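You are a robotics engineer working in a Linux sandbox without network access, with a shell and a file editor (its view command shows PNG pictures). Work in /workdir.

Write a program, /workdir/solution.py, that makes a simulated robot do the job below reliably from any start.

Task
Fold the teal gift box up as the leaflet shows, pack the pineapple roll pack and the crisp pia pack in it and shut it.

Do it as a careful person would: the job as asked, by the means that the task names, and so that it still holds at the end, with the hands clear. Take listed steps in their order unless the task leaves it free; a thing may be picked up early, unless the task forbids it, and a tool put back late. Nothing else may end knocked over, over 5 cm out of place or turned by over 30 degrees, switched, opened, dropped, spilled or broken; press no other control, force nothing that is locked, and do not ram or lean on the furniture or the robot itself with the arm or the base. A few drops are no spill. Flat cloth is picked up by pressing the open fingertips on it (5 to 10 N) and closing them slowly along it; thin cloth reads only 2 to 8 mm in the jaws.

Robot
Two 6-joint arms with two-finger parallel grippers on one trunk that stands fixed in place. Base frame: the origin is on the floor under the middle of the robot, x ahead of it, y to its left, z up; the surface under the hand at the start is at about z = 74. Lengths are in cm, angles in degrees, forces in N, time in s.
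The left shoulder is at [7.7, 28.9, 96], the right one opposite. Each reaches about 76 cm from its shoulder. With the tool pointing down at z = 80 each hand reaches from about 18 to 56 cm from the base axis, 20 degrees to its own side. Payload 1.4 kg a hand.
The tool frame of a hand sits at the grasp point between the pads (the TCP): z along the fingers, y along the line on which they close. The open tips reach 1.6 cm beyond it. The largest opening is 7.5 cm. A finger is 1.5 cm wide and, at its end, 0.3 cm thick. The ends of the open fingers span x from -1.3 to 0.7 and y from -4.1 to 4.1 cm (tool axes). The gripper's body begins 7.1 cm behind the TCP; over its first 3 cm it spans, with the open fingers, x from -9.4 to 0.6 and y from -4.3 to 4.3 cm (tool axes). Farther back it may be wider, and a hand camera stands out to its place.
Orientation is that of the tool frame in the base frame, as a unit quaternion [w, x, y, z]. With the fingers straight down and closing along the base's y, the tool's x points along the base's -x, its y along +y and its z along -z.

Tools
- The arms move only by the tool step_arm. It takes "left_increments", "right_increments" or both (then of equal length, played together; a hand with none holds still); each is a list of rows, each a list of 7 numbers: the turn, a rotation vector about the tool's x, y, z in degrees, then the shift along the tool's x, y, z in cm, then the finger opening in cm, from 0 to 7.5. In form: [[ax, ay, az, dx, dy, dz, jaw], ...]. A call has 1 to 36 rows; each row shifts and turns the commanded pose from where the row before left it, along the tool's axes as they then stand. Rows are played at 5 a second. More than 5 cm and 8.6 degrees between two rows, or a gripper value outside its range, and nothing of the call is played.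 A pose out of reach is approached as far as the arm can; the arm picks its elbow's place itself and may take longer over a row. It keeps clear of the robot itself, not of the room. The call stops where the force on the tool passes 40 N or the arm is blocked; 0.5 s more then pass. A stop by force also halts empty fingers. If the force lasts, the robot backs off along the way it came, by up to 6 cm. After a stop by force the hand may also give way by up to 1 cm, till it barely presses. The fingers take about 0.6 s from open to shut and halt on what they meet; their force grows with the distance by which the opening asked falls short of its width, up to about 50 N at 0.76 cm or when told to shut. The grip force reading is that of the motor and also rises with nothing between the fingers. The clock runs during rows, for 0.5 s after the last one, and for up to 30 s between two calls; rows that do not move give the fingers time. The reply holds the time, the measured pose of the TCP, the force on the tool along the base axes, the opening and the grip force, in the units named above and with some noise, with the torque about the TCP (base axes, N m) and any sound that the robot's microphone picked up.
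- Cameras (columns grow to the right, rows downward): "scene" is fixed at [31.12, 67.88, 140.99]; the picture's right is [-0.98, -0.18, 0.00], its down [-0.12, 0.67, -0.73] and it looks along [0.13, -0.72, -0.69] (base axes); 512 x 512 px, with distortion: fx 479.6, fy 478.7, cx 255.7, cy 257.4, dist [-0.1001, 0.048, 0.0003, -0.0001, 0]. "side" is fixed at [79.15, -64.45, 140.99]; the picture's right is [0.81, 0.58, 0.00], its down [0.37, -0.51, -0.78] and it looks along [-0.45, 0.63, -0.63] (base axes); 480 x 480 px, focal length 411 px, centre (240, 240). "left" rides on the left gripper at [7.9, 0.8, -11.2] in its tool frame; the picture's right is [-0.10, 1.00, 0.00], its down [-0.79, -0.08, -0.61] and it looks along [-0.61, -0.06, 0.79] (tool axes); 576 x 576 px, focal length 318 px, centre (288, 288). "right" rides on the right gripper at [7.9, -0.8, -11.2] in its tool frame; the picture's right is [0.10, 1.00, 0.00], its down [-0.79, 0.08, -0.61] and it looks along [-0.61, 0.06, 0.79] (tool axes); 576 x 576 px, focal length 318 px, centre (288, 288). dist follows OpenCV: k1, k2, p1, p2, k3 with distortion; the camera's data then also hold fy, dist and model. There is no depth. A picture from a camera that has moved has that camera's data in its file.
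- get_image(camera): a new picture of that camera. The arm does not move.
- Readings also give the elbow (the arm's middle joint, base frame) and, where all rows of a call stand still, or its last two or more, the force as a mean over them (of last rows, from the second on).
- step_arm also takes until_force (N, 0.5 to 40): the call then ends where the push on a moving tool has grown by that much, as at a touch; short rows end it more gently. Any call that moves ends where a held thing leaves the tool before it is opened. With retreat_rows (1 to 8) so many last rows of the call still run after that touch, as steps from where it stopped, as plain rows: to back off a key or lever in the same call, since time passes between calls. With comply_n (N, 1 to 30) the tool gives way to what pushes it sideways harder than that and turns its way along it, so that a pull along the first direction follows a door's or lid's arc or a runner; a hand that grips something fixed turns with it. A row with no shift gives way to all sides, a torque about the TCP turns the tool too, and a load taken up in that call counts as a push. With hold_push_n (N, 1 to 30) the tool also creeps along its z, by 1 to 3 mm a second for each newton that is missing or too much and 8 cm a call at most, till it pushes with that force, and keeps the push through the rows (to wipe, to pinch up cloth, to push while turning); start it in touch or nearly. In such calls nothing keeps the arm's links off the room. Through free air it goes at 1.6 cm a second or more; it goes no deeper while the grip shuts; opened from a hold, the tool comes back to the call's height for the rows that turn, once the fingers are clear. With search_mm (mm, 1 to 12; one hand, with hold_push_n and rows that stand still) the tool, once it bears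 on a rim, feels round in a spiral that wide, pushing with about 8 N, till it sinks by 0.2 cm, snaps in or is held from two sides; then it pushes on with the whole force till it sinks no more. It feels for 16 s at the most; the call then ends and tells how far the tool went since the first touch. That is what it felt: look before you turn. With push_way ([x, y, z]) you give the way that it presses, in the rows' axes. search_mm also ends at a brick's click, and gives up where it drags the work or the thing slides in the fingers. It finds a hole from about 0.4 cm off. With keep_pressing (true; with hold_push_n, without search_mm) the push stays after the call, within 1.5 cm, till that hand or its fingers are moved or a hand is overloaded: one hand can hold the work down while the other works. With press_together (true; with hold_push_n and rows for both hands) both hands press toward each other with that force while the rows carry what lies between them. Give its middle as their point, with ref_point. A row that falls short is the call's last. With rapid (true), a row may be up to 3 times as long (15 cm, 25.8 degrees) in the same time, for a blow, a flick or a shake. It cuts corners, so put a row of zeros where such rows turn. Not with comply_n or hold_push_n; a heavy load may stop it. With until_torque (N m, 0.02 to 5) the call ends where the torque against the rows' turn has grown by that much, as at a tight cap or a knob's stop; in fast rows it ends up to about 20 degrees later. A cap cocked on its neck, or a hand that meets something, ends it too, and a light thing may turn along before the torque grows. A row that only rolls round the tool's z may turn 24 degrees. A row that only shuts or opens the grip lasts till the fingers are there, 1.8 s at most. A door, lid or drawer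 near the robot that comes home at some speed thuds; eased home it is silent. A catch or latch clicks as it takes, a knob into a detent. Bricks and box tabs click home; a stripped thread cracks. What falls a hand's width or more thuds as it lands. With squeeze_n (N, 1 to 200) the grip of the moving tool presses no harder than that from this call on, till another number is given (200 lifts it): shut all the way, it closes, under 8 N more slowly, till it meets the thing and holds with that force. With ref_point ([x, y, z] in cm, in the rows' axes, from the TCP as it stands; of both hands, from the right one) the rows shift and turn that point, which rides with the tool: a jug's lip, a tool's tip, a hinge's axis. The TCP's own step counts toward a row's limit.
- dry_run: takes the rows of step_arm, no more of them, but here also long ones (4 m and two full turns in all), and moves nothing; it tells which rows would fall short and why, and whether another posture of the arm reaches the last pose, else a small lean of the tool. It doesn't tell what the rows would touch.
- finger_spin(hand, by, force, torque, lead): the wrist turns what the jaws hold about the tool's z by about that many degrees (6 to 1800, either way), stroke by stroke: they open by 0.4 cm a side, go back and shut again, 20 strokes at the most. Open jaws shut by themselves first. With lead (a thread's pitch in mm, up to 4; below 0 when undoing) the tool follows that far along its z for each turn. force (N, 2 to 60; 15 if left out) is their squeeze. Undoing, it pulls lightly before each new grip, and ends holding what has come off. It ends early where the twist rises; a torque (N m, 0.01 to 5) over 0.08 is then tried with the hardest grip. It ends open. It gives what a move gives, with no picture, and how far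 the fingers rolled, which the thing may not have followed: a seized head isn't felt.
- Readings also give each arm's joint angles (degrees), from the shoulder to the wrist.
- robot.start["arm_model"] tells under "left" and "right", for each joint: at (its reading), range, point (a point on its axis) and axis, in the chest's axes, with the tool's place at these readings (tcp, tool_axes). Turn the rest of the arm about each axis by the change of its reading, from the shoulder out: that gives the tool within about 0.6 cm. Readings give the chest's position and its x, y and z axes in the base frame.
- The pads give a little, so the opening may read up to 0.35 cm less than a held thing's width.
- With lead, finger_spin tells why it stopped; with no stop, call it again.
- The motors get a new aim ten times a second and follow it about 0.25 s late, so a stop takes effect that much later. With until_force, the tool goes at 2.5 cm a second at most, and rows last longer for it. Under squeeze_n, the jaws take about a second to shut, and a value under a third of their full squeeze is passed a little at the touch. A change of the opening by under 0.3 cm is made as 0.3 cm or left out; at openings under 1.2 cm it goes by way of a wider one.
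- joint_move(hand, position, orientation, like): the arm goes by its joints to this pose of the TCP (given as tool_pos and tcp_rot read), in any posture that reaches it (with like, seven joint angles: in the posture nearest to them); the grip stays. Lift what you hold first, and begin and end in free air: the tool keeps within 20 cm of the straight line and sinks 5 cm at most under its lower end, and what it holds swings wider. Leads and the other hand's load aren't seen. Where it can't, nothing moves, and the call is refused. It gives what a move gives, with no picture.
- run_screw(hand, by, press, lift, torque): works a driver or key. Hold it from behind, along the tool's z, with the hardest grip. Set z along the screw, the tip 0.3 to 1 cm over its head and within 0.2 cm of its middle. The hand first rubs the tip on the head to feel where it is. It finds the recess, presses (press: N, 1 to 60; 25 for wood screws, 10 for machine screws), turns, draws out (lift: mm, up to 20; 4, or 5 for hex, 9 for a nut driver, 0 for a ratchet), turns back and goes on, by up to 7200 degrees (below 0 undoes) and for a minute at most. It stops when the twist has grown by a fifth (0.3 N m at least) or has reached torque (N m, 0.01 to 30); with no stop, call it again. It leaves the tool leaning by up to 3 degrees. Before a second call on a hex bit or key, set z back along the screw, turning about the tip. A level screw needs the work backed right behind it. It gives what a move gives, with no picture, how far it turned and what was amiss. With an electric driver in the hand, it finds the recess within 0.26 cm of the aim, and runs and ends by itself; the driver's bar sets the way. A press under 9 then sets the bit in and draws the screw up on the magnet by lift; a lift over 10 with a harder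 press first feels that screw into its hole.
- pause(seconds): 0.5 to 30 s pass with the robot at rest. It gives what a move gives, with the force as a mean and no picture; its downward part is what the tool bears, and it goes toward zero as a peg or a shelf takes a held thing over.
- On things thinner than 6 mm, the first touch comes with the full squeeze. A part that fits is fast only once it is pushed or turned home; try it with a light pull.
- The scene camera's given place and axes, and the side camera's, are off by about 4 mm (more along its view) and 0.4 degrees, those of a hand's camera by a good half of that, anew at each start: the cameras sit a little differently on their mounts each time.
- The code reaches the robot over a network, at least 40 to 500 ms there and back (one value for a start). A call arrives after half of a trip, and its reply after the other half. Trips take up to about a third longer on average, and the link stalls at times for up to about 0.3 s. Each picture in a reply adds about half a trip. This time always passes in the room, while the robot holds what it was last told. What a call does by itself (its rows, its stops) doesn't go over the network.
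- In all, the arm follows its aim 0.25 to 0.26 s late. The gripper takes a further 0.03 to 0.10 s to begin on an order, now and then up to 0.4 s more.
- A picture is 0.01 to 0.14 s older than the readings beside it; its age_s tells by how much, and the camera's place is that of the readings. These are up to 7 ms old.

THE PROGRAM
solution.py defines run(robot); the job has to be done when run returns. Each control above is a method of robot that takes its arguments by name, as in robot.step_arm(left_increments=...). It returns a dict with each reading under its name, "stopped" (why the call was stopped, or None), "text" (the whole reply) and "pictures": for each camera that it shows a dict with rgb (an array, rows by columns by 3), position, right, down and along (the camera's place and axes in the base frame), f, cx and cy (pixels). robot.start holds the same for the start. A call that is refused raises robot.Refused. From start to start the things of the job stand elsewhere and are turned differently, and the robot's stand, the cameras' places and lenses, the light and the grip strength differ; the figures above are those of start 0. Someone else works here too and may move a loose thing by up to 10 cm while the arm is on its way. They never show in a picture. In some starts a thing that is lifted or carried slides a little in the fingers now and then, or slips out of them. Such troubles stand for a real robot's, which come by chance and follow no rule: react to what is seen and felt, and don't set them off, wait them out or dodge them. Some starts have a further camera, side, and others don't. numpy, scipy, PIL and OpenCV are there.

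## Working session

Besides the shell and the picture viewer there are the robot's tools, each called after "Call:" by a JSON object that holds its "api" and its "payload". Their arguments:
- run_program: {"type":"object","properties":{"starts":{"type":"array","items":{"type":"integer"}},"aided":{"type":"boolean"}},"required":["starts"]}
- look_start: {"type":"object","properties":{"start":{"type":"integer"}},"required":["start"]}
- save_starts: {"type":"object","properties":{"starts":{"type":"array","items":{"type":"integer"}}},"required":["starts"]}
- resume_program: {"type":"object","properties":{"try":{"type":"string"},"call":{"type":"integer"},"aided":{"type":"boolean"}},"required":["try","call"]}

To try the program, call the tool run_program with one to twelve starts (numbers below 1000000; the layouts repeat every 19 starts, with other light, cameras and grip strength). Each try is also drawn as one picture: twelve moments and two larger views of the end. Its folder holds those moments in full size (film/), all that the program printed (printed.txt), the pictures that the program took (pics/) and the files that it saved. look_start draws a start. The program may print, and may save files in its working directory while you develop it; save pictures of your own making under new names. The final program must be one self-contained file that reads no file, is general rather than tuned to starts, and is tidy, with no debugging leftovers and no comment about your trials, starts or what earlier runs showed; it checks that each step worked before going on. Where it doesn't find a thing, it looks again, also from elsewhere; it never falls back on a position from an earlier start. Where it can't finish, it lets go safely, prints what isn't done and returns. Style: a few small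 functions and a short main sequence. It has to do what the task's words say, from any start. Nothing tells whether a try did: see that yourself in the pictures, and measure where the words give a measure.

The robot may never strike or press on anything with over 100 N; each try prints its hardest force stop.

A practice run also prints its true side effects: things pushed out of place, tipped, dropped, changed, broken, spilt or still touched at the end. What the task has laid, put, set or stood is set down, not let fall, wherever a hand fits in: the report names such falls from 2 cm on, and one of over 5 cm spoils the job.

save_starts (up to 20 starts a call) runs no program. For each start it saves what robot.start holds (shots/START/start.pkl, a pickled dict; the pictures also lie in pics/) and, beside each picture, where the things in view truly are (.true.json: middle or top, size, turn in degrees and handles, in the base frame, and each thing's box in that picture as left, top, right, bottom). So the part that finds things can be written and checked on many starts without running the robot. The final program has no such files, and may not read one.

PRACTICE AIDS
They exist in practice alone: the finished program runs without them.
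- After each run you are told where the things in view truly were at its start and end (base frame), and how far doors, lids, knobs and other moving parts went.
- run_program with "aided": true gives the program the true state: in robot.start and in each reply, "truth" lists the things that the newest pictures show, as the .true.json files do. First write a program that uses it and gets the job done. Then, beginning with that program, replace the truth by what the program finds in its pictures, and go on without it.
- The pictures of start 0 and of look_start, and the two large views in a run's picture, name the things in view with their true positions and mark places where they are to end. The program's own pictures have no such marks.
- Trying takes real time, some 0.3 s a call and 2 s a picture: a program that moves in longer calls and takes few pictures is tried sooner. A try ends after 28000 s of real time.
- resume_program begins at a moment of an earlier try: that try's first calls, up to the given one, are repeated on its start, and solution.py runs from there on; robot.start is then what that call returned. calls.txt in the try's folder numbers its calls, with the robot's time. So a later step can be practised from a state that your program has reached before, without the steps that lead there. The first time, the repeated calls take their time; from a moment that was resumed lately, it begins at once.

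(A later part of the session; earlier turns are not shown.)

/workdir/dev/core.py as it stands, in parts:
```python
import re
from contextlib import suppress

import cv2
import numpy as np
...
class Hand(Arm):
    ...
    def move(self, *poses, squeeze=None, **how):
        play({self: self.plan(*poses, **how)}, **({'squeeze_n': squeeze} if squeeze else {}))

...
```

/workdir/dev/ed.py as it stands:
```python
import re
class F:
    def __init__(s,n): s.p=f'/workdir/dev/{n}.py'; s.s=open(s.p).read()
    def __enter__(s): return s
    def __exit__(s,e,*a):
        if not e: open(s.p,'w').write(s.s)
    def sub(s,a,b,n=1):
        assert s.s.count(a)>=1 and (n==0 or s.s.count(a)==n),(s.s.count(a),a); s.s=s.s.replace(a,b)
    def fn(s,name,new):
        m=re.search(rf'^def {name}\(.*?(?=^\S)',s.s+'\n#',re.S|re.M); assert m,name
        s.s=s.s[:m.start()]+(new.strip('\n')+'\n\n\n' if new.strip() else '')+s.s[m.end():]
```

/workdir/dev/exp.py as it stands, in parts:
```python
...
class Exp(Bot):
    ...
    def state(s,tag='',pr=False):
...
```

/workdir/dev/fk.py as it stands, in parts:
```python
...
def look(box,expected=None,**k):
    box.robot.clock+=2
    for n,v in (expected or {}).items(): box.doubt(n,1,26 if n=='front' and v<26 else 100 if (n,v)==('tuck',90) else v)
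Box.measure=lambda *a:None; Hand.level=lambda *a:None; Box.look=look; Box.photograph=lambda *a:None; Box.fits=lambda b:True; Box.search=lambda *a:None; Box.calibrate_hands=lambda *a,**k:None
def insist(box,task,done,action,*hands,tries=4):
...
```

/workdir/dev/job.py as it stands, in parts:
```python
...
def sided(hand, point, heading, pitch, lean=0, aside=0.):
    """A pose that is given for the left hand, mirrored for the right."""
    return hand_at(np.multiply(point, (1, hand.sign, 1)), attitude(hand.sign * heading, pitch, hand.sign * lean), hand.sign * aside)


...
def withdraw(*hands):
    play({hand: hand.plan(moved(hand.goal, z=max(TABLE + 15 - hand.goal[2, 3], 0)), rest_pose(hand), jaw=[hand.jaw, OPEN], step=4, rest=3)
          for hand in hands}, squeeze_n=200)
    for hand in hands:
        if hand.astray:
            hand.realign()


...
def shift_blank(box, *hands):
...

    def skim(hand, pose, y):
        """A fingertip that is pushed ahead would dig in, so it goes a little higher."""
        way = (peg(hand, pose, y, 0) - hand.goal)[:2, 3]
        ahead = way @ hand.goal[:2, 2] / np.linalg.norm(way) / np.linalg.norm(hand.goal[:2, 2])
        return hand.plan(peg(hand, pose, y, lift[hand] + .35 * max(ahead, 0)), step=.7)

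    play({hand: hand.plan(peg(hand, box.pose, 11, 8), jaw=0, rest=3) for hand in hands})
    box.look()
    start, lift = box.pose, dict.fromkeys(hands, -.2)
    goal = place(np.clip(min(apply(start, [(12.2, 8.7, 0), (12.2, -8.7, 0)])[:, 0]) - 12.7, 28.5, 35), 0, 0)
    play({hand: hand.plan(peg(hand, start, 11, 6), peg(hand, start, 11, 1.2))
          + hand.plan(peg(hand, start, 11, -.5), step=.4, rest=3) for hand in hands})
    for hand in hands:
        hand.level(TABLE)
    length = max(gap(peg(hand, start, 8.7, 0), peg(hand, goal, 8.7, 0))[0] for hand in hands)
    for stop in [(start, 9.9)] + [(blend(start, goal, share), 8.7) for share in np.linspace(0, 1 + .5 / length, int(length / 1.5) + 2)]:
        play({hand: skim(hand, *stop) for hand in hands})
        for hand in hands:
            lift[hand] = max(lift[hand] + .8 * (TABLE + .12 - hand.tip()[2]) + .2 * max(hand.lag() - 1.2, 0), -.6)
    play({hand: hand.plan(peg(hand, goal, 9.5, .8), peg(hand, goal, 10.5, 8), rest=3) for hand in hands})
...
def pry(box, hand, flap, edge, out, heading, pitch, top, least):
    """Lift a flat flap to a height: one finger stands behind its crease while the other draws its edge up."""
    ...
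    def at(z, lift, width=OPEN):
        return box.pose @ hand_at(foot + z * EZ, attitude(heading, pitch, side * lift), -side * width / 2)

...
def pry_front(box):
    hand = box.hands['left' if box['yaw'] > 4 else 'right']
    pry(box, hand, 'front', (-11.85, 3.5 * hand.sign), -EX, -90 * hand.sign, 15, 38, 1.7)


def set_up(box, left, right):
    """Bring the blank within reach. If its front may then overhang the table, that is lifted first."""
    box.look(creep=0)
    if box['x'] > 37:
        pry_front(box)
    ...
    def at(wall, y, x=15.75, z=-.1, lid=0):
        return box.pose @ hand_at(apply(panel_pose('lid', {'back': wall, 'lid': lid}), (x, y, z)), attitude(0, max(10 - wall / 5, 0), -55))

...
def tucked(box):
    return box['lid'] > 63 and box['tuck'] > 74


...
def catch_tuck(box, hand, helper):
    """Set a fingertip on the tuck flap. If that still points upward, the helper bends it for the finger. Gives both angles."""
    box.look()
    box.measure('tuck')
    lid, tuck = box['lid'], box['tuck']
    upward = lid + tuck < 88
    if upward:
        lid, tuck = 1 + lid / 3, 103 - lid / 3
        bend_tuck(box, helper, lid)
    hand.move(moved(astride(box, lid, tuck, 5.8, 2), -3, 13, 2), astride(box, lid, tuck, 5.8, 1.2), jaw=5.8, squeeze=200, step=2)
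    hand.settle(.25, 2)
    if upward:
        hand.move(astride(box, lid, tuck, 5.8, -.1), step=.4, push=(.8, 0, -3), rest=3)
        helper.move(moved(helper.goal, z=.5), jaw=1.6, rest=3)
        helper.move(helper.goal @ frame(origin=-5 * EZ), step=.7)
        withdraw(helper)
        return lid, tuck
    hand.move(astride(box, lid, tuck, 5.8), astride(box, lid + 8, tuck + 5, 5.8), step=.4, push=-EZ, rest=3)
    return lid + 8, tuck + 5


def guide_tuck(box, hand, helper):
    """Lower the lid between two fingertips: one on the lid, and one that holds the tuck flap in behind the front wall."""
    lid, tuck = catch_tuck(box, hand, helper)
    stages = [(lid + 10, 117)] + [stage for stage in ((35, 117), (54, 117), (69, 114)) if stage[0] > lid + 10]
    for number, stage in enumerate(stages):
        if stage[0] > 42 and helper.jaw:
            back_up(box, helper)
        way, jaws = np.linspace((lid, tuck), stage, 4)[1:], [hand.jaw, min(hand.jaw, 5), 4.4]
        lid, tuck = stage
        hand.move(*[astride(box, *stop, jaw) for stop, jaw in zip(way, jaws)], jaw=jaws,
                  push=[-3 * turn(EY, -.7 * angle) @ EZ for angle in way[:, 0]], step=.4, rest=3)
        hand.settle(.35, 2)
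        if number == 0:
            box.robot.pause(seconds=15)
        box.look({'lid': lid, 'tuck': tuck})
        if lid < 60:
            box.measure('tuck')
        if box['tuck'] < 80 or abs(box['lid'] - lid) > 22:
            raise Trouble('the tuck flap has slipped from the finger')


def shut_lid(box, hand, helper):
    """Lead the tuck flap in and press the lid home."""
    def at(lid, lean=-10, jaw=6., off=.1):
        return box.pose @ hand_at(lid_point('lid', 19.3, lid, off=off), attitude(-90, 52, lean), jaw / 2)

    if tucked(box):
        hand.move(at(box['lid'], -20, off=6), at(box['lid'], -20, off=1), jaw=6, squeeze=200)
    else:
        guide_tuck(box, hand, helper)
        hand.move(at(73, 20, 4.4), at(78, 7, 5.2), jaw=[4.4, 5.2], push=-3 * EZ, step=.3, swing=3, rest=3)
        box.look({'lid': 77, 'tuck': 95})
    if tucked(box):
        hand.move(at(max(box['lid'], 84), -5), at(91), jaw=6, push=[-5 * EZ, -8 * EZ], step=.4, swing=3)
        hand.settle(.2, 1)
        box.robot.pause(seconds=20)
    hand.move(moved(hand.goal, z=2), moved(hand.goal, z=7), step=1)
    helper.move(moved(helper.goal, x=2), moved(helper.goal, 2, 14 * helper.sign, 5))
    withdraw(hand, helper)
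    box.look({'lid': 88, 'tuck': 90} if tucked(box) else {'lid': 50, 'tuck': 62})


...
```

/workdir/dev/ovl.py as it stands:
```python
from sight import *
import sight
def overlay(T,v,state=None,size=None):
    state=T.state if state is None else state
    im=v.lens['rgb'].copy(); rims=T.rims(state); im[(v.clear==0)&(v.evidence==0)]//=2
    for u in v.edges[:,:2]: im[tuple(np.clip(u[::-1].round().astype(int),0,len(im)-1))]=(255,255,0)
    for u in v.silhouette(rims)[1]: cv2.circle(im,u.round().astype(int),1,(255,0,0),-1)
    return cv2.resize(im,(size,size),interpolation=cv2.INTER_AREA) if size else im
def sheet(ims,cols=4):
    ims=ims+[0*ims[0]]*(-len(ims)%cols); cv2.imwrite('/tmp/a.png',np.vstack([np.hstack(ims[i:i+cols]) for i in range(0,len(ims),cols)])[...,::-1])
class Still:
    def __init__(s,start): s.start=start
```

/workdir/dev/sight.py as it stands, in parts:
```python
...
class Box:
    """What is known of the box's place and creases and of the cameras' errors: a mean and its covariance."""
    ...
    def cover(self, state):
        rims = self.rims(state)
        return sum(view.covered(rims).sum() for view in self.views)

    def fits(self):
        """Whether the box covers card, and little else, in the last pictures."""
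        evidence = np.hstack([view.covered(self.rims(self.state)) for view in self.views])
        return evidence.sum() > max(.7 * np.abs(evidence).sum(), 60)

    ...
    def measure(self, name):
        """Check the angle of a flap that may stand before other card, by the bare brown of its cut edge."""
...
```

```bash
cd /workdir; grep -H "^#.*guide_tuck" runs/1[2-3]*/log.txt | grep -v catch_tuck | grep -o "runs/[0-9]*_start[0-9]*\|lid=[^ ]*\|tk=[^ ]*" | tr '\n' ' ' | sed 's/runs\//\n/g' | awk '{printf "%s %s %s | ", $1,$2,$3} NR%4==0{print ""}' | sed 's/_start/:/g'; cat dev/replay.py
```

```text
   | 123:19 lid=13/9 tk=98/49 | 123:19 lid=43. tk=118/49 | 123:19 lid=32. tk=50. | 
123:19 lid=60. tk=50. | 123:20 lid=26. tk=115/101 | 123:20 lid=41. tk=105. | 123:20 lid=41/38 tk=105. | 
123:20 lid=57/53 tk=120?/113 | 123:20 lid=68. tk=117?/114 | 123:21 lid=19/14 tk=123/49 | 123:21 lid=51. tk=116/49 | 
123:21 lid=38. tk=46/49 | 123:21 lid=67. tk=117?/49 | 123:24 lid=11/9 tk=109/49 | 123:24 lid=43. tk=119?/50 | 
123:24 lid=33/30 tk=39/50 | 123:24 lid=61. tk=48. | 123:26 lid=25. tk=111. | 123:26 lid=30. tk=116. | 
123:26 lid=30. tk=116. | 123:26 lid=52/48 tk=116. | 123:26 lid=66/64 tk=116?. | 123:28 lid=39. tk=71. | 
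123:28 lid=62. tk=54. | 123:28 lid=42/49 tk=50. | 123:28 lid=74/70 tk=117?/51 | 123:32 lid=18. tk=120/48 | 
123:32 lid=53/50 tk=116?/48 | 123:32 lid=36/41 tk=48. | 123:32 lid=69/66 tk=116?/48 | 123:33 lid=28. tk=102. | 
123:33 lid=36. tk=116. | 123:33 lid=34. tk=116. | 123:33 lid=52/48 tk=116/121 | 123:33 lid=66. tk=114?/121 | 
124:24 lid=34. tk=79. | 124:24 lid=44. tk=117?/52 | 124:24 lid=39/59 tk=97/77 | 125:24 lid=17/14 tk=114. | 
125:24 lid=21. tk=125/128 | 125:24 lid=25. tk=125. | 125:24 lid=48/42 tk=108/126 | 125:24 lid=65/63 tk=115/125 | 
126:23 lid=15. tk=112. | 126:23 lid=24. tk=119?/123 | 126:23 lid=25. tk=119/123 | 126:23 lid=48/41 tk=118?/126 | 
126:23 lid=64/62 tk=119?/122 | 126:25 lid=14. tk=111. | 126:25 lid=23. tk=124. | 126:25 lid=23. tk=124. | 
126:25 lid=48/43 tk=115/126 | 126:25 lid=67. tk=114/122 | 126:30 lid=19/16 tk=109. | 126:30 lid=25/22 tk=113/125 | 
126:30 lid=25/22 tk=113/125 | 126:30 lid=46/42 tk=115/125 | 126:30 lid=67/61 tk=117?/123 | 126:30 lid=38/41 tk=75/87 | 
126:30 lid=58/51 tk=117. | 126:30 lid=68/64 tk=114?/121 | 126:30 lid=42. tk=75/84 | 126:30 lid=60/55 tk=115?/118 | 
126:30 lid=69/65 tk=115?/119 | 126:31 lid=11. tk=113. | 126:31 lid=29. tk=115. | 126:31 lid=30. tk=115. | 
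126:31 lid=51/48 tk=113/116 | 126:31 lid=67. tk=111?/116 | 134:36 lid=12. tk=116. | 134:36 lid=30. tk=116. | 
134:36 lid=30. tk=116. | 134:36 lid=52. tk=116. | 134:36 lid=72/68 tk=113?. | 134:37 lid=13. tk=115. | 
134:37 lid=25. tk=122/125 | 134:37 lid=27/23 tk=122/125 | 134:37 lid=46/42 tk=113/128 | 134:37 lid=65/61 tk=116?/126 | 
134:38 lid=18. tk=104/101 | 134:38 lid=27. tk=124?/120 | 134:38 lid=28. tk=124/119 | 134:38 lid=50/46 tk=115/123 | 
134:38 lid=65/62 tk=116?/121 | 134:39 lid=15. tk=116. | 134:39 lid=24. tk=119?/123 | 134:39 lid=27. tk=118/122 | 
134:39 lid=50/43 tk=116/124 | 134:40 lid=14. tk=114. | 134:40 lid=26. tk=121. | 134:40 lid=27. tk=121. | 
134:40 lid=48/44 tk=120?/123 | 134:40 lid=62. tk=116/124 | 134:42 lid=14. tk=119/109 | 134:42 lid=28. tk=115. | 
134:42 lid=28. tk=115/119 | 134:42 lid=48/44 tk=117/121 | 134:42 lid=66. tk=115?/119 | 134:43 lid=16. tk=114. | 
134:43 lid=23. tk=119?/126 | 134:43 lid=24. tk=119/126 | 134:43 lid=48/40 tk=113/128 | 134:43 lid=64/60 tk=125?. | 
134:44 lid=14. tk=111. | 134:44 lid=26. tk=123. | 134:44 lid=27/25 tk=123. | 134:44 lid=50/46 tk=120/124 | 
134:44 lid=65. tk=115?/121 | 134:45 lid=12. tk=111. | 134:45 lid=25. tk=119. | 134:45 lid=27. tk=119. | 
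134:45 lid=46. tk=117/121 | 134:45 lid=69/66 tk=117?. | """offline: a robot that serves a run's pictures from a given picture number on"""
import pickle,json,glob,sys
from job import *
from ovl import overlay,sheet
np.set_printoptions(precision=2,suppress=True,linewidth=220)
class Pics:
    def __init__(s,d,n): s.d,s.n=d,n
    def get_image(s,camera):
        f=next(f for f in sorted(glob.glob(f'{s.d}/pics/*_{camera}.png'),key=lambda f:int(f.split('/')[-1].split('_')[0])) if int(f.split('/')[-1].split('_')[0])>=s.n)
        s.n=int(f.split('/')[-1].split('_')[0])+1; p=json.load(open(f[:-3]+'json')); p['rgb']=cv2.imread(f)[...,::-1].copy(); return {'pictures':{camera:p}}
def load(d,name,n):
    d='/workdir/runs/'+d; o=pickle.load(open(f'{d}/{name}.pkl','rb')); box=pickle.loads(o[1] if name.startswith('at_') else o[0]); box.robot=Pics(d,n); return box,o[1:]
def picno(d,call):
    d='/workdir/runs/'+d; G=[int(l.split()[0]) for l in open(d+'/calls.txt') if 'get_image' in l]; P=sorted(int(f.split('/')[-1].split('_')[0]) for f in glob.glob(d+'/pics/*.png'))
    return P[G.index(call)-len(G)]
def at(d,call):
    box,(a,k)=load(d,f'pre{call}',picno(d,call)); return box,a,k
def crop(box,v,size=320,r=17,state=None):
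    im=overlay(box,v,state); m,z=v.project(apply(box.pose,(0,0,6))); r=int(min(r*v.lens['f']/z,len(im)//2)); m=np.clip(m,r,len(im)-r).astype(int)
    return cv2.resize(im[m[1]-r:m[1]+r,m[0]-r:m[0]+r],(size,size),interpolation=cv2.INTER_AREA)
```

```bash
cd /workdir; dev/py - <<'E'
import sys; sys.path.insert(0,'/workdir/dev')
from ed import *
with F('sight') as f:
    print(f.s[:200])
    f.sub('''    def fits(self):
''','''    def best_cover(self, **choices):
        """Try all these angles of some creases. Gives the most card that the box covers, and the angles at which it does."""
        trials = [dict(zip(choices, angles)) for angles in product(*choices.values())]
        covers = [self.cover([*self.state[:3], *{**self.folds, **trial}.values()]) for trial in trials]
        return max(covers), trials[np.argmax(covers)]

    def fits(self):
''')
    f.s='from itertools import product\n'+f.s
with F('job') as f:
    f.sub('''    hand = box.hands['left' if box['yaw'] > 4 else 'right']
    pry(box, hand, 'front', (-11.85, 3.5 * hand.sign), -EX, -90 * hand.sign, 15, 38, 1.7)
''','''    hand = box.hands['left' if box['yaw'] > 4 else 'right']
    crowded = hand.sign * box['y'] < -4
    if crowded:
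        hand.other.move(sided(hand.other, (30, 42, TABLE + 21), 0, 15), step=4, rest=3)
    pry(box, hand, 'front', (-11.85, 3.5 * hand.sign), -EX, -90 * hand.sign, 15, 38, 1.7)
    if crowded:
        withdraw(hand.other)
''')
    f.sub('''    box.look()
    box.measure('tuck')
    lid, tuck = box['lid'], box['tuck']
''','''    box.measure('tuck')
    lid, tuck = box['lid'], box['tuck']
''')
    f.sub('''        if lid < 60:
            box.measure('tuck')
        if box['tuck'] < 80 or abs(box['lid'] - lid) > 22:
''','''        sprung = box.best_cover(tuck=range(40, 76, 5))[0] > box.best_cover(tuck=range(95, 131, 5))[0] + 1
        if sprung or box['tuck'] < 80 or abs(box['lid'] - lid) > 22:
''')
    f.sub('''    if tucked(box):
        hand.move(at(box['lid'], -20, off=6), at(box['lid'], -20, off=1), jaw=6, squeeze=200)
''','''    box.look()
    box.look(box.best_cover(lid=range(0, 97, 6), tuck=range(0, 109, 12))[1])
    if tucked(box):
        hand.move(*[at(min(box['lid'], 90), -20, off=off) for off in (6, 1)], jaw=6, squeeze=200)
''')
    f.sub("at(max(box['lid'], 84), -5)","at(np.clip(box['lid'], 84, 90), -5)")
with F('build') as f:
    f.sub("from contextlib import suppress\n","from contextlib import suppress\nfrom itertools import product\n")
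with F('fk') as f:
    f.sub("Box.measure=lambda *a:None;","Box.measure=lambda *a:None; Box.best_cover=lambda b,**k:(0,{n:b[n] for n in k});")
E
dev/py dev/fk.py 3 6 0 7 2>&1 | cut -c1-900; dev/py - <<'E'
import sys,time; sys.path.insert(0,'/workdir/dev')
import replay,re
from job import *
for d in ('134_start39','134_start45'):
    for l in open(f'/workdir/runs/{d}/log.txt'):
        if l.startswith('#') and ('tuck' in l or 'shut_lid' in l or 'close_box' in l):
            n=int(l.split()[0][1:]); box,a,k=replay.at(d,n); box.look(*a,**k); t=time.process_time()
            g=box.best_cover(lid=range(0,97,6),tuck=range(0,109,12))[1]; t=time.process_time()-t
            print(d,l.split()[:2],re.findall(r'lid=\S+|tk=\S+',l),g,round(box.best_cover(tuck=range(40,76,5))[0]-box.best_cover(tuck=range(95,131,5))[0],1),round(t,1))
E
```

```text
from model import *
from scipy.ndimage import map_coordinates
from scipy.spatial import cKDTree

FOLDS = list(PANELS)[1:]
FINGER = np.array([(.55, 4.49, -1), (.55, 4.03, 1.55), (.55, 3.76, 1.6), (-.3,
3 t=878 dq4 [-2, -1] {'bend_tuck:598 r off 0.1': 7.0, 'catch_tuck:640 r off 0.1': 6.7, 'catch_tuck:641 r off 0.1': 6.9}
6 t=876 dq4 [0, -3] {'bend_tuck:598 r off 0.1': 6.6, 'catch_tuck:640 r off 0.1': 6.3, 'catch_tuck:641 r off 0.1': 6.2}
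0 t=862 dq4 [0, -6] {}
7 t=903 dq4 [-3, 0] {'bend_tuck:598 r off 0.1': 7.7, 'catch_tuck:640 r off 0.1': 7.4, 'catch_tuck:641 r off 0.1': 7.4}
134_start39 ['#547', 'sweep_wing>hold_tuck:559'] [] {'lid': 0, 'tuck': 0} 5.8 0.2
134_start39 ['#574', 'sweep_wing>hold_tuck:559'] ['tk=4.'] {'lid': 0, 'tuck': 0} 6.5 0.2
134_start39 ['#596', 'guide_tuck>catch_tuck:625'] ['tk=4/1'] {'lid': 0, 'tuck': 0} 12.4 0.2
134_start39 ['#605', 'bend_tuck>hold_tuck:559'] ['tk=4.'] {'lid': 0, 'tuck': 0} 3.4 0.2
134_start39 ['#620', 'shut_lid>guide_tuck:658'] ['lid=15.', 'tk=116.'] {'lid': 18, 'tuck': 36} -3.3 0.2
134_start39 ['#627', 'shut_lid>guide_tuck:658'] ['lid=24.', 'tk=119?/123'] {'lid': 24, 'tuck': 108} -8.4 0.2
134_start39 ['#634', 'guide_tuck>back_up:614'] ['lid=27.', 'tk=118/122'] {'lid': 24, 'tuck': 108} -5.8 0.2
134_start39 ['#641', 'shut_lid>guide_tuck:658'] ['lid=50/43', 'tk=116/124'] {'lid': 48, 'tuck': 108} -4.4 0.2
134_start39 ['#651', 'close_box:687'] ['lid=48/23', 'tk=-54?/74'] {'lid': 24, 'tuck': 84} -50.4 0.2
134_start39 ['#655', 'guide_tuck>catch_tuck:625'] ['lid=48/23', 'tk=-54/74'] {'lid': 24, 'tuck': 84} -52.7 0.2
134_start39 ['#668', 'close_box:687'] ['lid=49/23', 'tk=-21?/74'] {'lid': 24, 'tuck': 84} -50.4 0.2
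134_start39 ['#672', 'guide_tuck>catch_tuck:625'] ['lid=49/23', 'tk=-21/74'] {'lid': 24, 'tuck': 84} -51.3 0.2
134_start39 ['#686', 'close_box:687'] ['lid=22.', 'tk=26/74'] {'lid': 24, 'tuck': 72} 3.1 0.2
134_start45 ['#543', 'sweep_wing>hold_tuck:559'] [] {'lid': 0, 'tuck': 0} -22.6 0.2
134_start45 ['#570', 'sweep_wing>hold_tuck:559'] [] {'lid': 0, 'tuck': 0} 6.1 0.2
134_start45 ['#592', 'guide_tuck>catch_tuck:625'] [] {'lid': 0, 'tuck': 0} -18.7 0.2
134_start45 ['#601', 'bend_tuck>hold_tuck:559'] [] {'lid': 0, 'tuck': 0} -3.5 0.2
134_start45 ['#618', 'shut_lid>guide_tuck:658'] ['lid=12.', 'tk=111.'] {'lid': 12, 'tuck': 108} -29.6 0.2
134_start45 ['#625', 'shut_lid>guide_tuck:658'] ['lid=25.', 'tk=119.'] {'lid': 24, 'tuck': 108} -38.8 0.2
134_start45 ['#632', 'guide_tuck>back_up:614'] ['lid=27.', 'tk=119.'] {'lid': 30, 'tuck': 60} -5.6 0.2
134_start45 ['#639', 'shut_lid>guide_tuck:658'] ['lid=46.', 'tk=117/121'] {'lid': 48, 'tuck': 60} -5.2 0.2
134_start45 ['#646', 'shut_lid>guide_tuck:658'] ['lid=69/66', 'tk=117?.'] {'lid': 66, 'tuck': 108} -10.3 0.2
134_start45 ['#651', 'close_box>shut_lid:675'] ['lid=76.', 'tk=98?/101'] {'lid': 78, 'tuck': 108} -8.8 0.2
134_start45 ['#661', 'close_box>shut_lid:683'] ['lid=109/91', 'tk=76/88'] {'lid': 96, 'tuck': 108} -1.0 0.2
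```

```bash
cd /workdir; dev/harness; cat solution.py
```

```text
import sys; sys.path.insert(0,'/workdir/dev')
import hz
from job import *
def run(robot): hz.drive(robot)
import sys; sys.path.insert(0,'/workdir/dev')
import hz
from job import *
def run(robot): hz.drive(robot)
```

Call:
{"api": "run_program", "payload": {"starts": [46,47,48,49,50,51,52,53,54,55,56,60], "aided": true}}

```text
start 46: the program ran to its end; ended at 1110 s after 692 calls; force stops 0; side effects: none; picture: runs/135_start46/film.png
truly, at the start (base frame, cm): teal gift box middle [27.5, -6.9, 74.1], turned -68.0 degrees; pineapple roll pack middle [29.7, 28.3, 74.9], turned -104.0 degrees; teal gift box inside top [27.9, -6.8, 74.3], turned -68.0 degrees; crisp pia pack middle [49.8, -31.3, 74.9], turned -146.0 degrees; teal gift box left outer wall middle [23.2, 3.7, 74.1], turned to -0.0 degrees (shut 90.0, open 0.0); teal gift box left back ear middle [31.7, 6.2, 74.1], turned to 0.0 degrees (shut 90.0, open 0.0); teal gift box left wall top middle [22.0, 6.8, 74.1], turned to 0.0 degrees (shut 90.0, open 0.0); teal gift box left inner wall middle [20.7, 9.9, 74.1], turned to 0.0 degrees (shut 90.0, open 0.0); teal gift box back wall middle [35.8, -3.5, 74.1], turned to -0.0 degrees (shut 90.0, open 0.0); teal gift box left front ear middle [15.4, -0.4, 74.1], turned to -0.0 degrees (shut 90.0, open 0.0); teal gift box left lid wing middle [40.5, 8.6, 74.1], turned to 0.0 degrees (shut 90.0, open 0.0); teal gift box front wall middle [19.3, -10.3, 74.1], turned to 0.0 degrees (shut 90.0, open 0.0); teal gift box lid middle [44.0, -0.2, 74.1], turned to -0.0 degrees (shut 90.0, open 0.0); teal gift box right back ear middle [39.7, -13.4, 74.1], turned to 0.0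 degrees (shut 90.0, open 0.0); teal gift box right outer wall middle [31.8, -17.5, 74.1], turned to -0.0 degrees (shut 90.0, open 0.0); teal gift box tuck flap middle [51.8, 2.9, 74.1], turned to -0.0 degrees (shut 90.0, open 0.0)
truly, at the end (base frame, cm): teal gift box right wall top middle [43.9, -8.6, 80.3], turned to 86.5 degrees (shut 90.0, open 0.0); teal gift box left wall top middle [43.5, 7.5, 80.3], turned to 84.8 degrees (shut 90.0, open 0.0); teal gift box right outer wall middle [43.9, -8.9, 77.2], turned to 89.6 degrees (shut 90.0, open 0.0); teal gift box right inner wall middle [43.9, -8.2, 77.3], turned to 92.8 degrees (shut 90.0, open 0.0); teal gift box right lid wing middle [43.9, -7.4, 77.8], turned to 99.1 degrees (shut 90.0, open 0.0); teal gift box left outer wall middle [43.5, 7.8, 77.2], turned to 89.6 degrees (shut 90.0, open 0.0); teal gift box left inner wall middle [43.5, 7.1, 77.3], turned to 94.5 degrees (shut 90.0, open 0.0); teal gift box lid middle [43.7, -0.5, 80.0], turned to 91.1 degrees (shut 90.0, open 0.0); teal gift box front wall middle [37.7, -0.7, 77.2], turned to 89.2 degrees (shut 90.0, open 0.0); teal gift box back wall middle [49.5, -0.4, 77.2], turned to 91.2 degrees (shut 90.0, open 0.0); gift box leaflet middle [70.8, -7.3, 87.3], turned -89.0 degrees
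truly, parts that move: teal gift box left outer wall turns from 90 (shut) to 0 (open) degrees: -0 at the start, -0.1 to 90.4 on the way, 89.6 at the end; teal gift box left back ear turns from 90 (shut) to 0 (open) degrees: 0 at the start, -25.2 to 155.9 on the way, 89.5 at the end; teal gift box left wall top turns from 90 (shut) to 0 (open) degrees: 0 at the start, 0 to 98.2 on the way, 84.8 at the end; teal gift box left inner wall turns from 90 (shut) to 0 (open) degrees: 0 at the start, 0 to 107.1 on the way, 94.5 at the end; teal gift box back wall turns from 90 (shut) to 0 (open) degrees: -0 at the start, -0 to 146.7 on the way, 91.2 at the end; teal gift box left front ear turns from 90 (shut) to 0 (open) degrees: -0 at the start, -25.5 to 155.2 on the way, 89.5 at the end; teal gift box left lid wing turns from 90 (shut) to 0 (open) degrees: 0 at the start, 0 to 171.4 on the way, 94.3 at the end; teal gift box front wall turns from 90 (shut) to 0 (open) degrees: 0 at the start, 0 to 147.2 on the way, 89.2 at the end

start 47: the program ran to its end; ended at 1078 s after 709 calls; force stops 0; side effects: gift nastar broken; picture: runs/135_start47/film.png
truly, at the start (base frame, cm): teal gift box middle [33.3, 13.9, 74.1], turned -105.0 degrees; pineapple roll pack middle [38.6, 42.9, 74.9], turned -148.0 degrees; teal gift box inside top [33.7, 13.8, 74.3], turned -105.0 degrees; crisp pia pack middle [37.6, -31.3, 74.9], turned 93.0 degrees; teal gift box right inner wall middle [28.6, -3.6, 74.1], turned to 0.0 degrees (shut 90.0, open 0.0); teal gift box left wall top middle [37.2, 28.2, 74.1], turned to 0.0 degrees (shut 90.0, open 0.0); teal gift box left inner wall middle [38.0, 31.4, 74.1], turned to 0.0 degrees (shut 90.0, open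 0.0); teal gift box left outer wall middle [36.3, 24.9, 74.1], turned to -0.0 degrees (shut 90.0, open 0.0); teal gift box right wall top middle [29.5, -0.3, 74.1], turned to 0.0 degrees (shut 90.0, open 0.0); teal gift box left front ear middle [27.6, 26.5, 74.1], turned to -0.0 degrees (shut 90.0, open 0.0); teal gift box right outer wall middle [30.3, 2.9, 74.1], turned to -0.0 degrees (shut 90.0, open 0.0); teal gift box left back ear middle [44.6, 21.9, 74.1], turned to 0.0 degrees (shut 90.0, open 0.0); teal gift box right front ear middle [22.0, 6.0, 74.1], turned to -0.0 degrees (shut 90.0, open 0.0); teal gift box right back ear middle [39.1, 1.4, 74.1], turned to 0.0 degrees (shut 90.0, open 0.0); teal gift box front wall middle [24.7, 16.3, 74.1], turned to 0.0 degrees (shut 90.0, open 0.0); teal gift box back wall middle [42.0, 11.6, 74.1], turned to -0.0 degrees (shut 90.0, open 0.0)
truly, at the end (base frame, cm): teal gift box left wall top middle [41.8, 7.8, 80.3], turned to 86.8 degrees (shut 90.0, open 0.0); teal gift box right wall top middle [43.1, -8.2, 80.3], turned to 87.2 degrees (shut 90.0, open 0.0); teal gift box left outer wall middle [41.7, 8.1, 77.2], turned to 89.6 degrees (shut 90.0, open 0.0); teal gift box right outer wall middle [43.1, -8.6, 77.2], turned to 89.6 degrees (shut 90.0, open 0.0); teal gift box left inner wall middle [41.8, 7.4, 77.3], turned to 92.5 degrees (shut 90.0, open 0.0); teal gift box left lid wing middle [41.9, 6.8, 77.8], turned to 92.4 degrees (shut 90.0, open 0.0); teal gift box right lid wing middle [43.0, -7.3, 77.8], turned to 93.0 degrees (shut 90.0, open 0.0); teal gift box right inner wall middle [43.1, -7.9, 77.3], turned to 92.1 degrees (shut 90.0, open 0.0); teal gift box lid middle [42.5, -0.2,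 80.0], turned to 91.0 degrees (shut 90.0, open 0.0); teal gift box front wall middle [36.5, -0.7, 77.2], turned to 89.2 degrees (shut 90.0, open 0.0); teal gift box back wall middle [48.3, 0.2, 77.2], turned to 91.2 degrees (shut 90.0, open 0.0)
truly, parts that move: teal gift box right inner wall turns from 90 (shut) to 0 (open) degrees: 0 at the start, 0 to 107.3 on the way, 92.1 at the end; teal gift box left wall top turns from 90 (shut) to 0 (open) degrees: 0 at the start, 0 to 99.1 on the way, 86.8 at the end; teal gift box left inner wall turns from 90 (shut) to 0 (open) degrees: 0 at the start, 0 to 109.8 on the way, 92.5 at the end; teal gift box left outer wall turns from 90 (shut) to 0 (open) degrees: -0 at the start, -0.1 to 90.4 on the way, 89.6 at the end; teal gift box right wall top turns from 90 (shut) to 0 (open) degrees: 0 at the start, 0 to 98.6 on the way, 87.2 at the end; teal gift box left front ear turns from 90 (shut) to 0 (open) degrees: -0 at the start, -26.5 to 156.9 on the way, 89.5 at the end; teal gift box right outer wall turns from 90 (shut) to 0 (open) degrees: -0 at the start, -0.2 to 90.4 on the way, 89.6 at the end; teal gift box left back ear turns from 90 (shut) to 0 (open) degrees: 0 at the start, -24.5 to 160.2 on the way, 89.5 at the end
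Trouble while trying to put the pineapple roll pack in: the pineapple roll pack has slipped out of the fingers

start 48: the program ran to its end; ended at 1078 s after 738 calls; force stops 0; side effects: none; picture: runs/135_start48/film.png
truly, at the start (base frame, cm): teal gift box middle [32.6, 8.4, 74.1], turned -96.0 degrees; pineapple roll pack middle [23.6, 42.4, 74.9], turned 67.0 degrees; teal gift box inside top [33.0, 8.3, 74.3], turned -96.0 degrees; crisp pia pack middle [40.2, -23.1, 74.9], turned -176.0 degrees; teal gift box left wall top middle [34.2, 23.1, 74.1], turned to 0.0 degrees (shut 90.0, open 0.0); teal gift box left outer wall middle [33.9, 19.7, 74.1], turned to -0.0 degrees (shut 90.0, open 0.0); teal gift box left inner wall middle [34.6, 26.4, 74.1], turned to 0.0 degrees (shut 90.0, open 0.0); teal gift box left front ear middle [25.0, 19.9, 74.1], turned to -0.0 degrees (shut 90.0, open 0.0); teal gift box left back ear middle [42.6, 17.9, 74.1], turned to 0.0 degrees (shut 90.0, open 0.0); teal gift box right outer wall middle [31.4, -3.0, 74.1], turned to -0.0 degrees (shut 90.0, open 0.0); teal gift box right front ear middle [22.7, -1.2, 74.1], turned to -0.0 degrees (shut 90.0, open 0.0); teal gift box right wall top middle [31.0, -6.3, 74.1], turned to 0.0 degrees (shut 90.0, open 0.0); teal gift box right inner wall middle [30.6, -9.6, 74.1], turned to 0.0 degrees (shut 90.0, open 0.0); teal gift box front wall middle [23.8, 9.3, 74.1], turned to 0.0 degrees (shut 90.0, open 0.0); teal gift box right back ear middle [40.2, -3.2, 74.1], turned to 0.0 degrees (shut 90.0, open 0.0); teal gift box back wall middle [41.5, 7.4, 74.1], turned to -0.0 degrees (shut 90.0, open 0.0)
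truly, at the end (base frame, cm): teal gift box right wall top middle [42.7, -10.0, 80.3], turned to 89.7 degrees (shut 90.0, open 0.0); teal gift box right outer wall middle [42.7, -10.3, 77.2], turned to 89.5 degrees (shut 90.0, open 0.0); teal gift box right lid wing middle [42.6, -9.1, 77.8], turned to 92.8 degrees (shut 90.0, open 0.0); teal gift box left wall top middle [41.7, 6.0, 80.3], turned to 87.4 degrees (shut 90.0, open 0.0); teal gift box right inner wall middle [42.6, -9.6, 77.3], turned to 89.6 degrees (shut 90.0, open 0.0); teal gift box left outer wall middle [41.7, 6.4, 77.2], turned to 89.6 degrees (shut 90.0, open 0.0); teal gift box left inner wall middle [41.7, 5.6, 77.3], turned to 91.9 degrees (shut 90.0, open 0.0); teal gift box left lid wing middle [41.8, 5.1, 77.8], turned to 92.1 degrees (shut 90.0, open 0.0); teal gift box lid middle [42.2, -2.0, 80.0], turned to 91.1 degrees (shut 90.0, open 0.0); teal gift box front wall middle [36.2, -2.3, 77.2], turned to 89.2 degrees (shut 90.0, open 0.0); teal gift box back wall middle [48.0, -1.6, 77.2], turned to 91.2 degrees (shut 90.0, open 0.0); gift box leaflet middle [71.9, 10.0, 87.3], turned -90.0 degrees
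truly, parts that move: teal gift box left wall top turns from 90 (shut) to 0 (open) degrees: 0 at the start, 0 to 98.7 on the way, 87.4 at the end; teal gift box left outer wall turns from 90 (shut) to 0 (open) degrees: -0 at the start, -0.1 to 90.4 on the way, 89.6 at the end; teal gift box left inner wall turns from 90 (shut) to 0 (open) degrees: 0 at the start, 0 to 99.3 on the way, 91.9 at the end; teal gift box left front ear turns from 90 (shut) to 0 (open) degrees: -0 at the start, -26.1 to 155.3 on the way, 89.5 at the end; teal gift box left back ear turns from 90 (shut) to 0 (open) degrees: 0 at the start, -26 to 156.7 on the way, 89.6 at the end; teal gift box right outer wall turns from 90 (shut) to 0 (open) degrees: -0 at the start, -0.5 to 90.4 on the way, 89.5 at the end; teal gift box right front ear turns from 90 (shut) to 0 (open) degrees: -0 at the start, -25.4 to 155.8 on the way, 89.5 at the end; teal gift box right wall top turns from 90 (shut) to 0 (open) degrees: 0 at the start, 0 to 98.4 on the way, 89.7 at the end

start 49: the program ran to its end; ended at 1246 s after 792 calls; force stops 0; side effects: none; picture: runs/135_start49/film.png
truly, at the start (base frame, cm): teal gift box middle [33.3, 8.8, 74.1], turned -84.0 degrees; pineapple roll pack middle [29.5, 43.4, 74.9], turned 21.0 degrees; teal gift box inside top [33.7, 8.9, 74.3], turned -84.0 degrees; crisp pia pack middle [33.8, -28.7, 74.9], turned -17.0 degrees; teal gift box left back ear middle [40.9, 20.3, 74.1], turned to 0.0 degrees (shut 90.0, open 0.0); teal gift box left wall top middle [31.7, 23.5, 74.1], turned to 0.0 degrees (shut 90.0, open 0.0); teal gift box left inner wall middle [31.3, 26.8, 74.1], turned to 0.0 degrees (shut 90.0, open 0.0); teal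 gift box left outer wall middle [32.1, 20.2, 74.1], turned to -0.0 degrees (shut 90.0, open 0.0); teal gift box right front ear middle [25.7, -2.7, 74.1], turned to -0.0 degrees (shut 90.0, open 0.0); teal gift box left lid wing middle [50.0, 20.2, 74.1], turned to 0.0 degrees (shut 90.0, open 0.0); teal gift box right outer wall middle [34.6, -2.5, 74.1], turned to -0.0 degrees (shut 90.0, open 0.0); teal gift box right wall top middle [35.0, -5.9, 74.1], turned to 0.0 degrees (shut 90.0, open 0.0); teal gift box right inner wall middle [35.3, -9.2, 74.1], turned to 0.0 degrees (shut 90.0, open 0.0); teal gift box back wall middle [42.2, 9.8, 74.1], turned to -0.0 degrees (shut 90.0, open 0.0); teal gift box left front ear middle [23.4, 18.4, 74.1], turned to -0.0 degrees (shut 90.0, open 0.0); teal gift box front wall middle [24.5, 7.8, 74.1], turned to 0.0 degrees (shut 90.0, open 0.0)
truly, at the end (base frame, cm): teal gift box right wall top middle [43.5, -8.7, 80.3], turned to 85.8 degrees (shut 90.0, open 0.0); teal gift box left wall top middle [41.9, 7.3, 80.3], turned to 81.9 degrees (shut 90.0, open 0.0); teal gift box right outer wall middle [43.5, -9.0, 77.2], turned to 89.6 degrees (shut 90.0, open 0.0); teal gift box left outer wall middle [41.8, 7.6, 77.2], turned to 89.6 degrees (shut 90.0, open 0.0); teal gift box right lid wing middle [43.4, -7.8, 77.8], turned to 92.6 degrees (shut 90.0, open 0.0); teal gift box right inner wall middle [43.4, -8.3, 77.3], turned to 93.5 degrees (shut 90.0, open 0.0); teal gift box left inner wall middle [41.9, 6.9, 77.3], turned to 97.4 degrees (shut 90.0, open 0.0); teal gift box lid middle [42.7, -0.7, 80.0], turned to 91.0 degrees (shut 90.0, open 0.0); teal gift box front wall middle [36.8, -1.3, 77.2], turned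 to 89.2 degrees (shut 90.0, open 0.0); teal gift box back wall middle [48.5, -0.1, 77.2], turned to 91.2 degrees (shut 90.0, open 0.0)
truly, parts that move: teal gift box left back ear turns from 90 (shut) to 0 (open) degrees: 0 at the start, -24.7 to 159 on the way, 89.5 at the end; teal gift box left wall top turns from 90 (shut) to 0 (open) degrees: 0 at the start, -0.2 to 98.2 on the way, 81.9 at the end; teal gift box left inner wall turns from 90 (shut) to 0 (open) degrees: 0 at the start, 0 to 110.2 on the way, 97.4 at the end; teal gift box left outer wall turns from 90 (shut) to 0 (open) degrees: -0 at the start, -0.1 to 90.4 on the way, 89.6 at the end; teal gift box right front ear turns from 90 (shut) to 0 (open) degrees: -0 at the start, -26.4 to 154.1 on the way, 89.5 at the end; teal gift box left lid wing turns from 90 (shut) to 0 (open) degrees: 0 at the start, 0 to 172 on the way, 95.7 at the end; teal gift box right outer wall turns from 90 (shut) to 0 (open) degrees: -0 at the start, -0.8 to 90.4 on the way, 89.6 at the end; teal gift box right wall top turns from 90 (shut) to 0 (open) degrees: 0 at the start, 0 to 99.1 on the way, 85.8 at the end
Trouble while trying to shut the lid: the arm fell short by 1.8 cm and 1.0 degrees

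start 50: the program ran to its end; ended at 1071 s after 690 calls; force stops 0; side effects: none; picture: runs/135_start50/film.png
truly, at the start (base frame, cm): teal gift box middle [32.6, -0.7, 74.1], turned -144.0 degrees; pineapple roll pack middle [53.5, 28.8, 74.9], turned -47.0 degrees; teal gift box inside top [32.8, -1.0, 74.3], turned -144.0 degrees; crisp pia pack middle [29.5, -30.9, 74.9], turned -66.0 degrees; teal gift box right back ear middle [29.1, -14.0, 74.1], turned to 0.0 degrees (shut 90.0, open 0.0); teal gift box back wall middle [37.8, -8.0, 74.1], turned to -0.0 degrees (shut 90.0, open 0.0); teal gift box right outer wall middle [23.3, -7.3, 74.1], turned to -0.0 degrees (shut 90.0, open 0.0); teal gift box right lid wing middle [35.2, -20.7, 74.1], turned to 0.0 degrees (shut 90.0, open 0.0); teal gift box right wall top middle [20.5, -9.3, 74.1], turned to -0.0 degrees (shut 90.0, open 0.0); teal gift box lid middle [42.9, -15.1, 74.1], turned to -0.0 degrees (shut 90.0, open 0.0); teal gift box right inner wall middle [17.8, -11.2, 74.1], turned to -0.0 degrees (shut 90.0, open 0.0); teal gift box right front ear middle [18.8, 0.3, 74.1], turned to -0.0 degrees (shut 90.0, open 0.0); teal gift box left back ear middle [46.3, -1.7, 74.1], turned to 0.0 degrees (shut 90.0, open 0.0); teal gift box front wall middle [27.4, 6.6, 74.1], turned to 0.0 degrees (shut 90.0, open 0.0); teal gift box left lid wing middle [50.6, -9.7, 74.1], turned to 0.0 degrees (shut 90.0, open 0.0); teal gift box tuck flap middle [47.8, -21.9, 74.1], turned to -0.0 degrees (shut 90.0, open 0.0)
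truly, at the end (base frame, cm): teal gift box right wall top middle [42.5, -8.9, 80.3], turned to 87.7 degrees (shut 90.0, open 0.0); teal gift box left wall top middle [41.8, 7.1, 80.3], turned to 84.5 degrees (shut 90.0, open 0.0); teal gift box right outer wall middle [42.5, -9.2, 77.2], turned to 89.5 degrees (shut 90.0, open 0.0); teal gift box right inner wall middle [42.5, -8.5, 77.3], turned to 91.6 degrees (shut 90.0, open 0.0); teal gift box right lid wing middle [42.4, -7.7, 77.8], turned to 98.8 degrees (shut 90.0, open 0.0); teal gift box left outer wall middle [41.8, 7.5, 77.2], turned to 89.6 degrees (shut 90.0, open 0.0); teal gift box left inner wall middle [41.8, 6.7, 77.3], turned to 94.8 degrees (shut 90.0, open 0.0); teal gift box left lid wing middle [41.9, 6.2, 77.8], turned to 92.9 degrees (shut 90.0, open 0.0); teal gift box lid middle [42.2, -0.9, 80.0], turned to 91.1 degrees (shut 90.0, open 0.0); teal gift box front wall middle [36.2, -1.1, 77.2], turned to 89.2 degrees (shut 90.0, open 0.0); teal gift box back wall middle [48.0, -0.6, 77.2], turned to 91.2 degrees (shut 90.0, open 0.0)
truly, parts that move: teal gift box right back ear turns from 90 (shut) to 0 (open) degrees: 0 at the start, -22.8 to 158.5 on the way, 89.8 at the end; teal gift box back wall turns from 90 (shut) to 0 (open) degrees: -0 at the start, -0 to 146.7 on the way, 91.2 at the end; teal gift box right outer wall turns from 90 (shut) to 0 (open) degrees: -0 at the start, -0.1 to 90.4 on the way, 89.5 at the end; teal gift box right lid wing turns from 90 (shut) to 0 (open) degrees: 0 at the start, -4.8 to 172 on the way, 98.8 at the end; teal gift box right wall top turns from 90 (shut) to 0 (open) degrees: -0 at the start, -0 to 99.3 on the way, 87.7 at the end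; teal gift box lid turns from 90 (shut) to 0 (open) degrees: -0 at the start, -2.5 to 91.1 on the way, 91.1 at the end; teal gift box right inner wall turns from 90 (shut) to 0 (open) degrees: -0 at the start, -0 to 104.9 on the way, 91.6 at the end; teal gift box right front ear turns from 90 (shut) to 0 (open) degrees: -0 at the start, -25.7 to 154.3 on the way, 89.5 at the end

start 51: the program ran to its end; ended at 1269 s after 667 calls; force stops 0; side effects: none; picture: runs/135_start51/film.png
truly, at the start (base frame, cm): teal gift box middle [39.0, 6.1, 74.1], turned -84.0 degrees; pineapple roll pack middle [51.3, 38.8, 74.9], turned 54.0 degrees; teal gift box inside top [39.4, 6.2, 74.3], turned -84.0 degrees; crisp pia pack middle [45.7, -29.1, 74.9], turned -45.0 degrees; teal gift box left wall top middle [37.5, 20.8, 74.1], turned to 0.0 degrees (shut 90.0, open 0.0); teal gift box left outer wall middle [37.8, 17.5, 74.1], turned to -0.0 degrees (shut 90.0, open 0.0); teal gift box left inner wall middle [37.1, 24.1, 74.1], turned to 0.0 degrees (shut 90.0, open 0.0); teal gift box left front ear middle [29.1, 15.8, 74.1], turned to -0.0 degrees (shut 90.0, open 0.0); teal gift box left back ear middle [46.7, 17.6, 74.1], turned to 0.0 degrees (shut 90.0, open 0.0); teal gift box front wall middle [30.1, 5.2, 74.1], turned to 0.0 degrees (shut 90.0, open 0.0); teal gift box back wall middle [47.9, 7.0, 74.1], turned to -0.0 degrees (shut 90.0, open 0.0); teal gift box left lid wing middle [55.8, 17.4, 74.1], turned to 0.0 degrees (shut 90.0, open 0.0); teal gift box lid middle [56.6, 7.9, 74.1], turned to -0.0 degrees (shut 90.0, open 0.0); teal gift box right front ear middle [31.3, -5.3, 74.1], turned to -0.0 degrees (shut 90.0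, open 0.0); teal gift box right outer wall middle [40.2, -5.2, 74.1], turned to -0.0 degrees (shut 90.0, open 0.0); teal gift box right back ear middle [48.9, -3.5, 74.1], turned to 0.0 degrees (shut 90.0, open 0.0)
truly, at the end (base frame, cm): teal gift box right wall top middle [43.5, -8.9, 80.2], turned to 92.1 degrees (shut 90.0, open 0.0); teal gift box left wall top middle [42.9, 7.1, 80.3], turned to 87.9 degrees (shut 90.0, open 0.0); teal gift box right outer wall middle [43.5, -9.2, 77.2], turned to 89.6 degrees (shut 90.0, open 0.0); teal gift box right lid wing middle [43.5, -7.9, 77.8], turned to 94.8 degrees (shut 90.0, open 0.0); teal gift box right inner wall middle [43.5, -8.5, 77.2], turned to 87.2 degrees (shut 90.0, open 0.0); teal gift box left outer wall middle [42.9, 7.5, 77.2], turned to 89.5 degrees (shut 90.0, open 0.0); teal gift box left inner wall middle [42.9, 6.8, 77.3], turned to 91.4 degrees (shut 90.0, open 0.0); teal gift box left lid wing middle [43.0, 6.2, 77.8], turned to 94.1 degrees (shut 90.0, open 0.0); teal gift box lid middle [43.2, -0.9, 80.0], turned to 91.1 degrees (shut 90.0, open 0.0); teal gift box front wall middle [37.3, -1.1, 77.2], turned to 89.2 degrees (shut 90.0, open 0.0); teal gift box back wall middle [49.0, -0.7, 77.2], turned to 91.2 degrees (shut 90.0, open 0.0)
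truly, parts that move: teal gift box left wall top turns from 90 (shut) to 0 (open) degrees: 0 at the start, 0 to 98.5 on the way, 87.9 at the end; teal gift box left outer wall turns from 90 (shut) to 0 (open) degrees: -0 at the start, -1.8 to 90.4 on the way, 89.5 at the end; teal gift box left inner wall turns from 90 (shut) to 0 (open) degrees: 0 at the start, 0 to 109.5 on the way, 91.4 at the end; teal gift box left front ear turns from 90 (shut) to 0 (open) degrees: -0 at the start, -24.4 to 153.9 on the way, 89.5 at the end; teal gift box left back ear turns from 90 (shut) to 0 (open) degrees: 0 at the start, -23.2 to 159.8 on the way, 89.5 at the end; teal gift box front wall turns from 90 (shut) to 0 (open) degrees: 0 at the start, 0 to 146.8 on the way, 89.2 at the end; teal gift box back wall turns from 90 (shut) to 0 (open) degrees: -0 at the start, -0 to 146 on the way, 91.2 at the end; teal gift box left lid wing turns from 90 (shut) to 0 (open) degrees: 0 at the start, 0 to 172 on the way, 94.1 at the end

start 52: the program ran to its end; ended at 1145 s after 653 calls; force stops 0; side effects: none; picture: runs/135_start52/film.png
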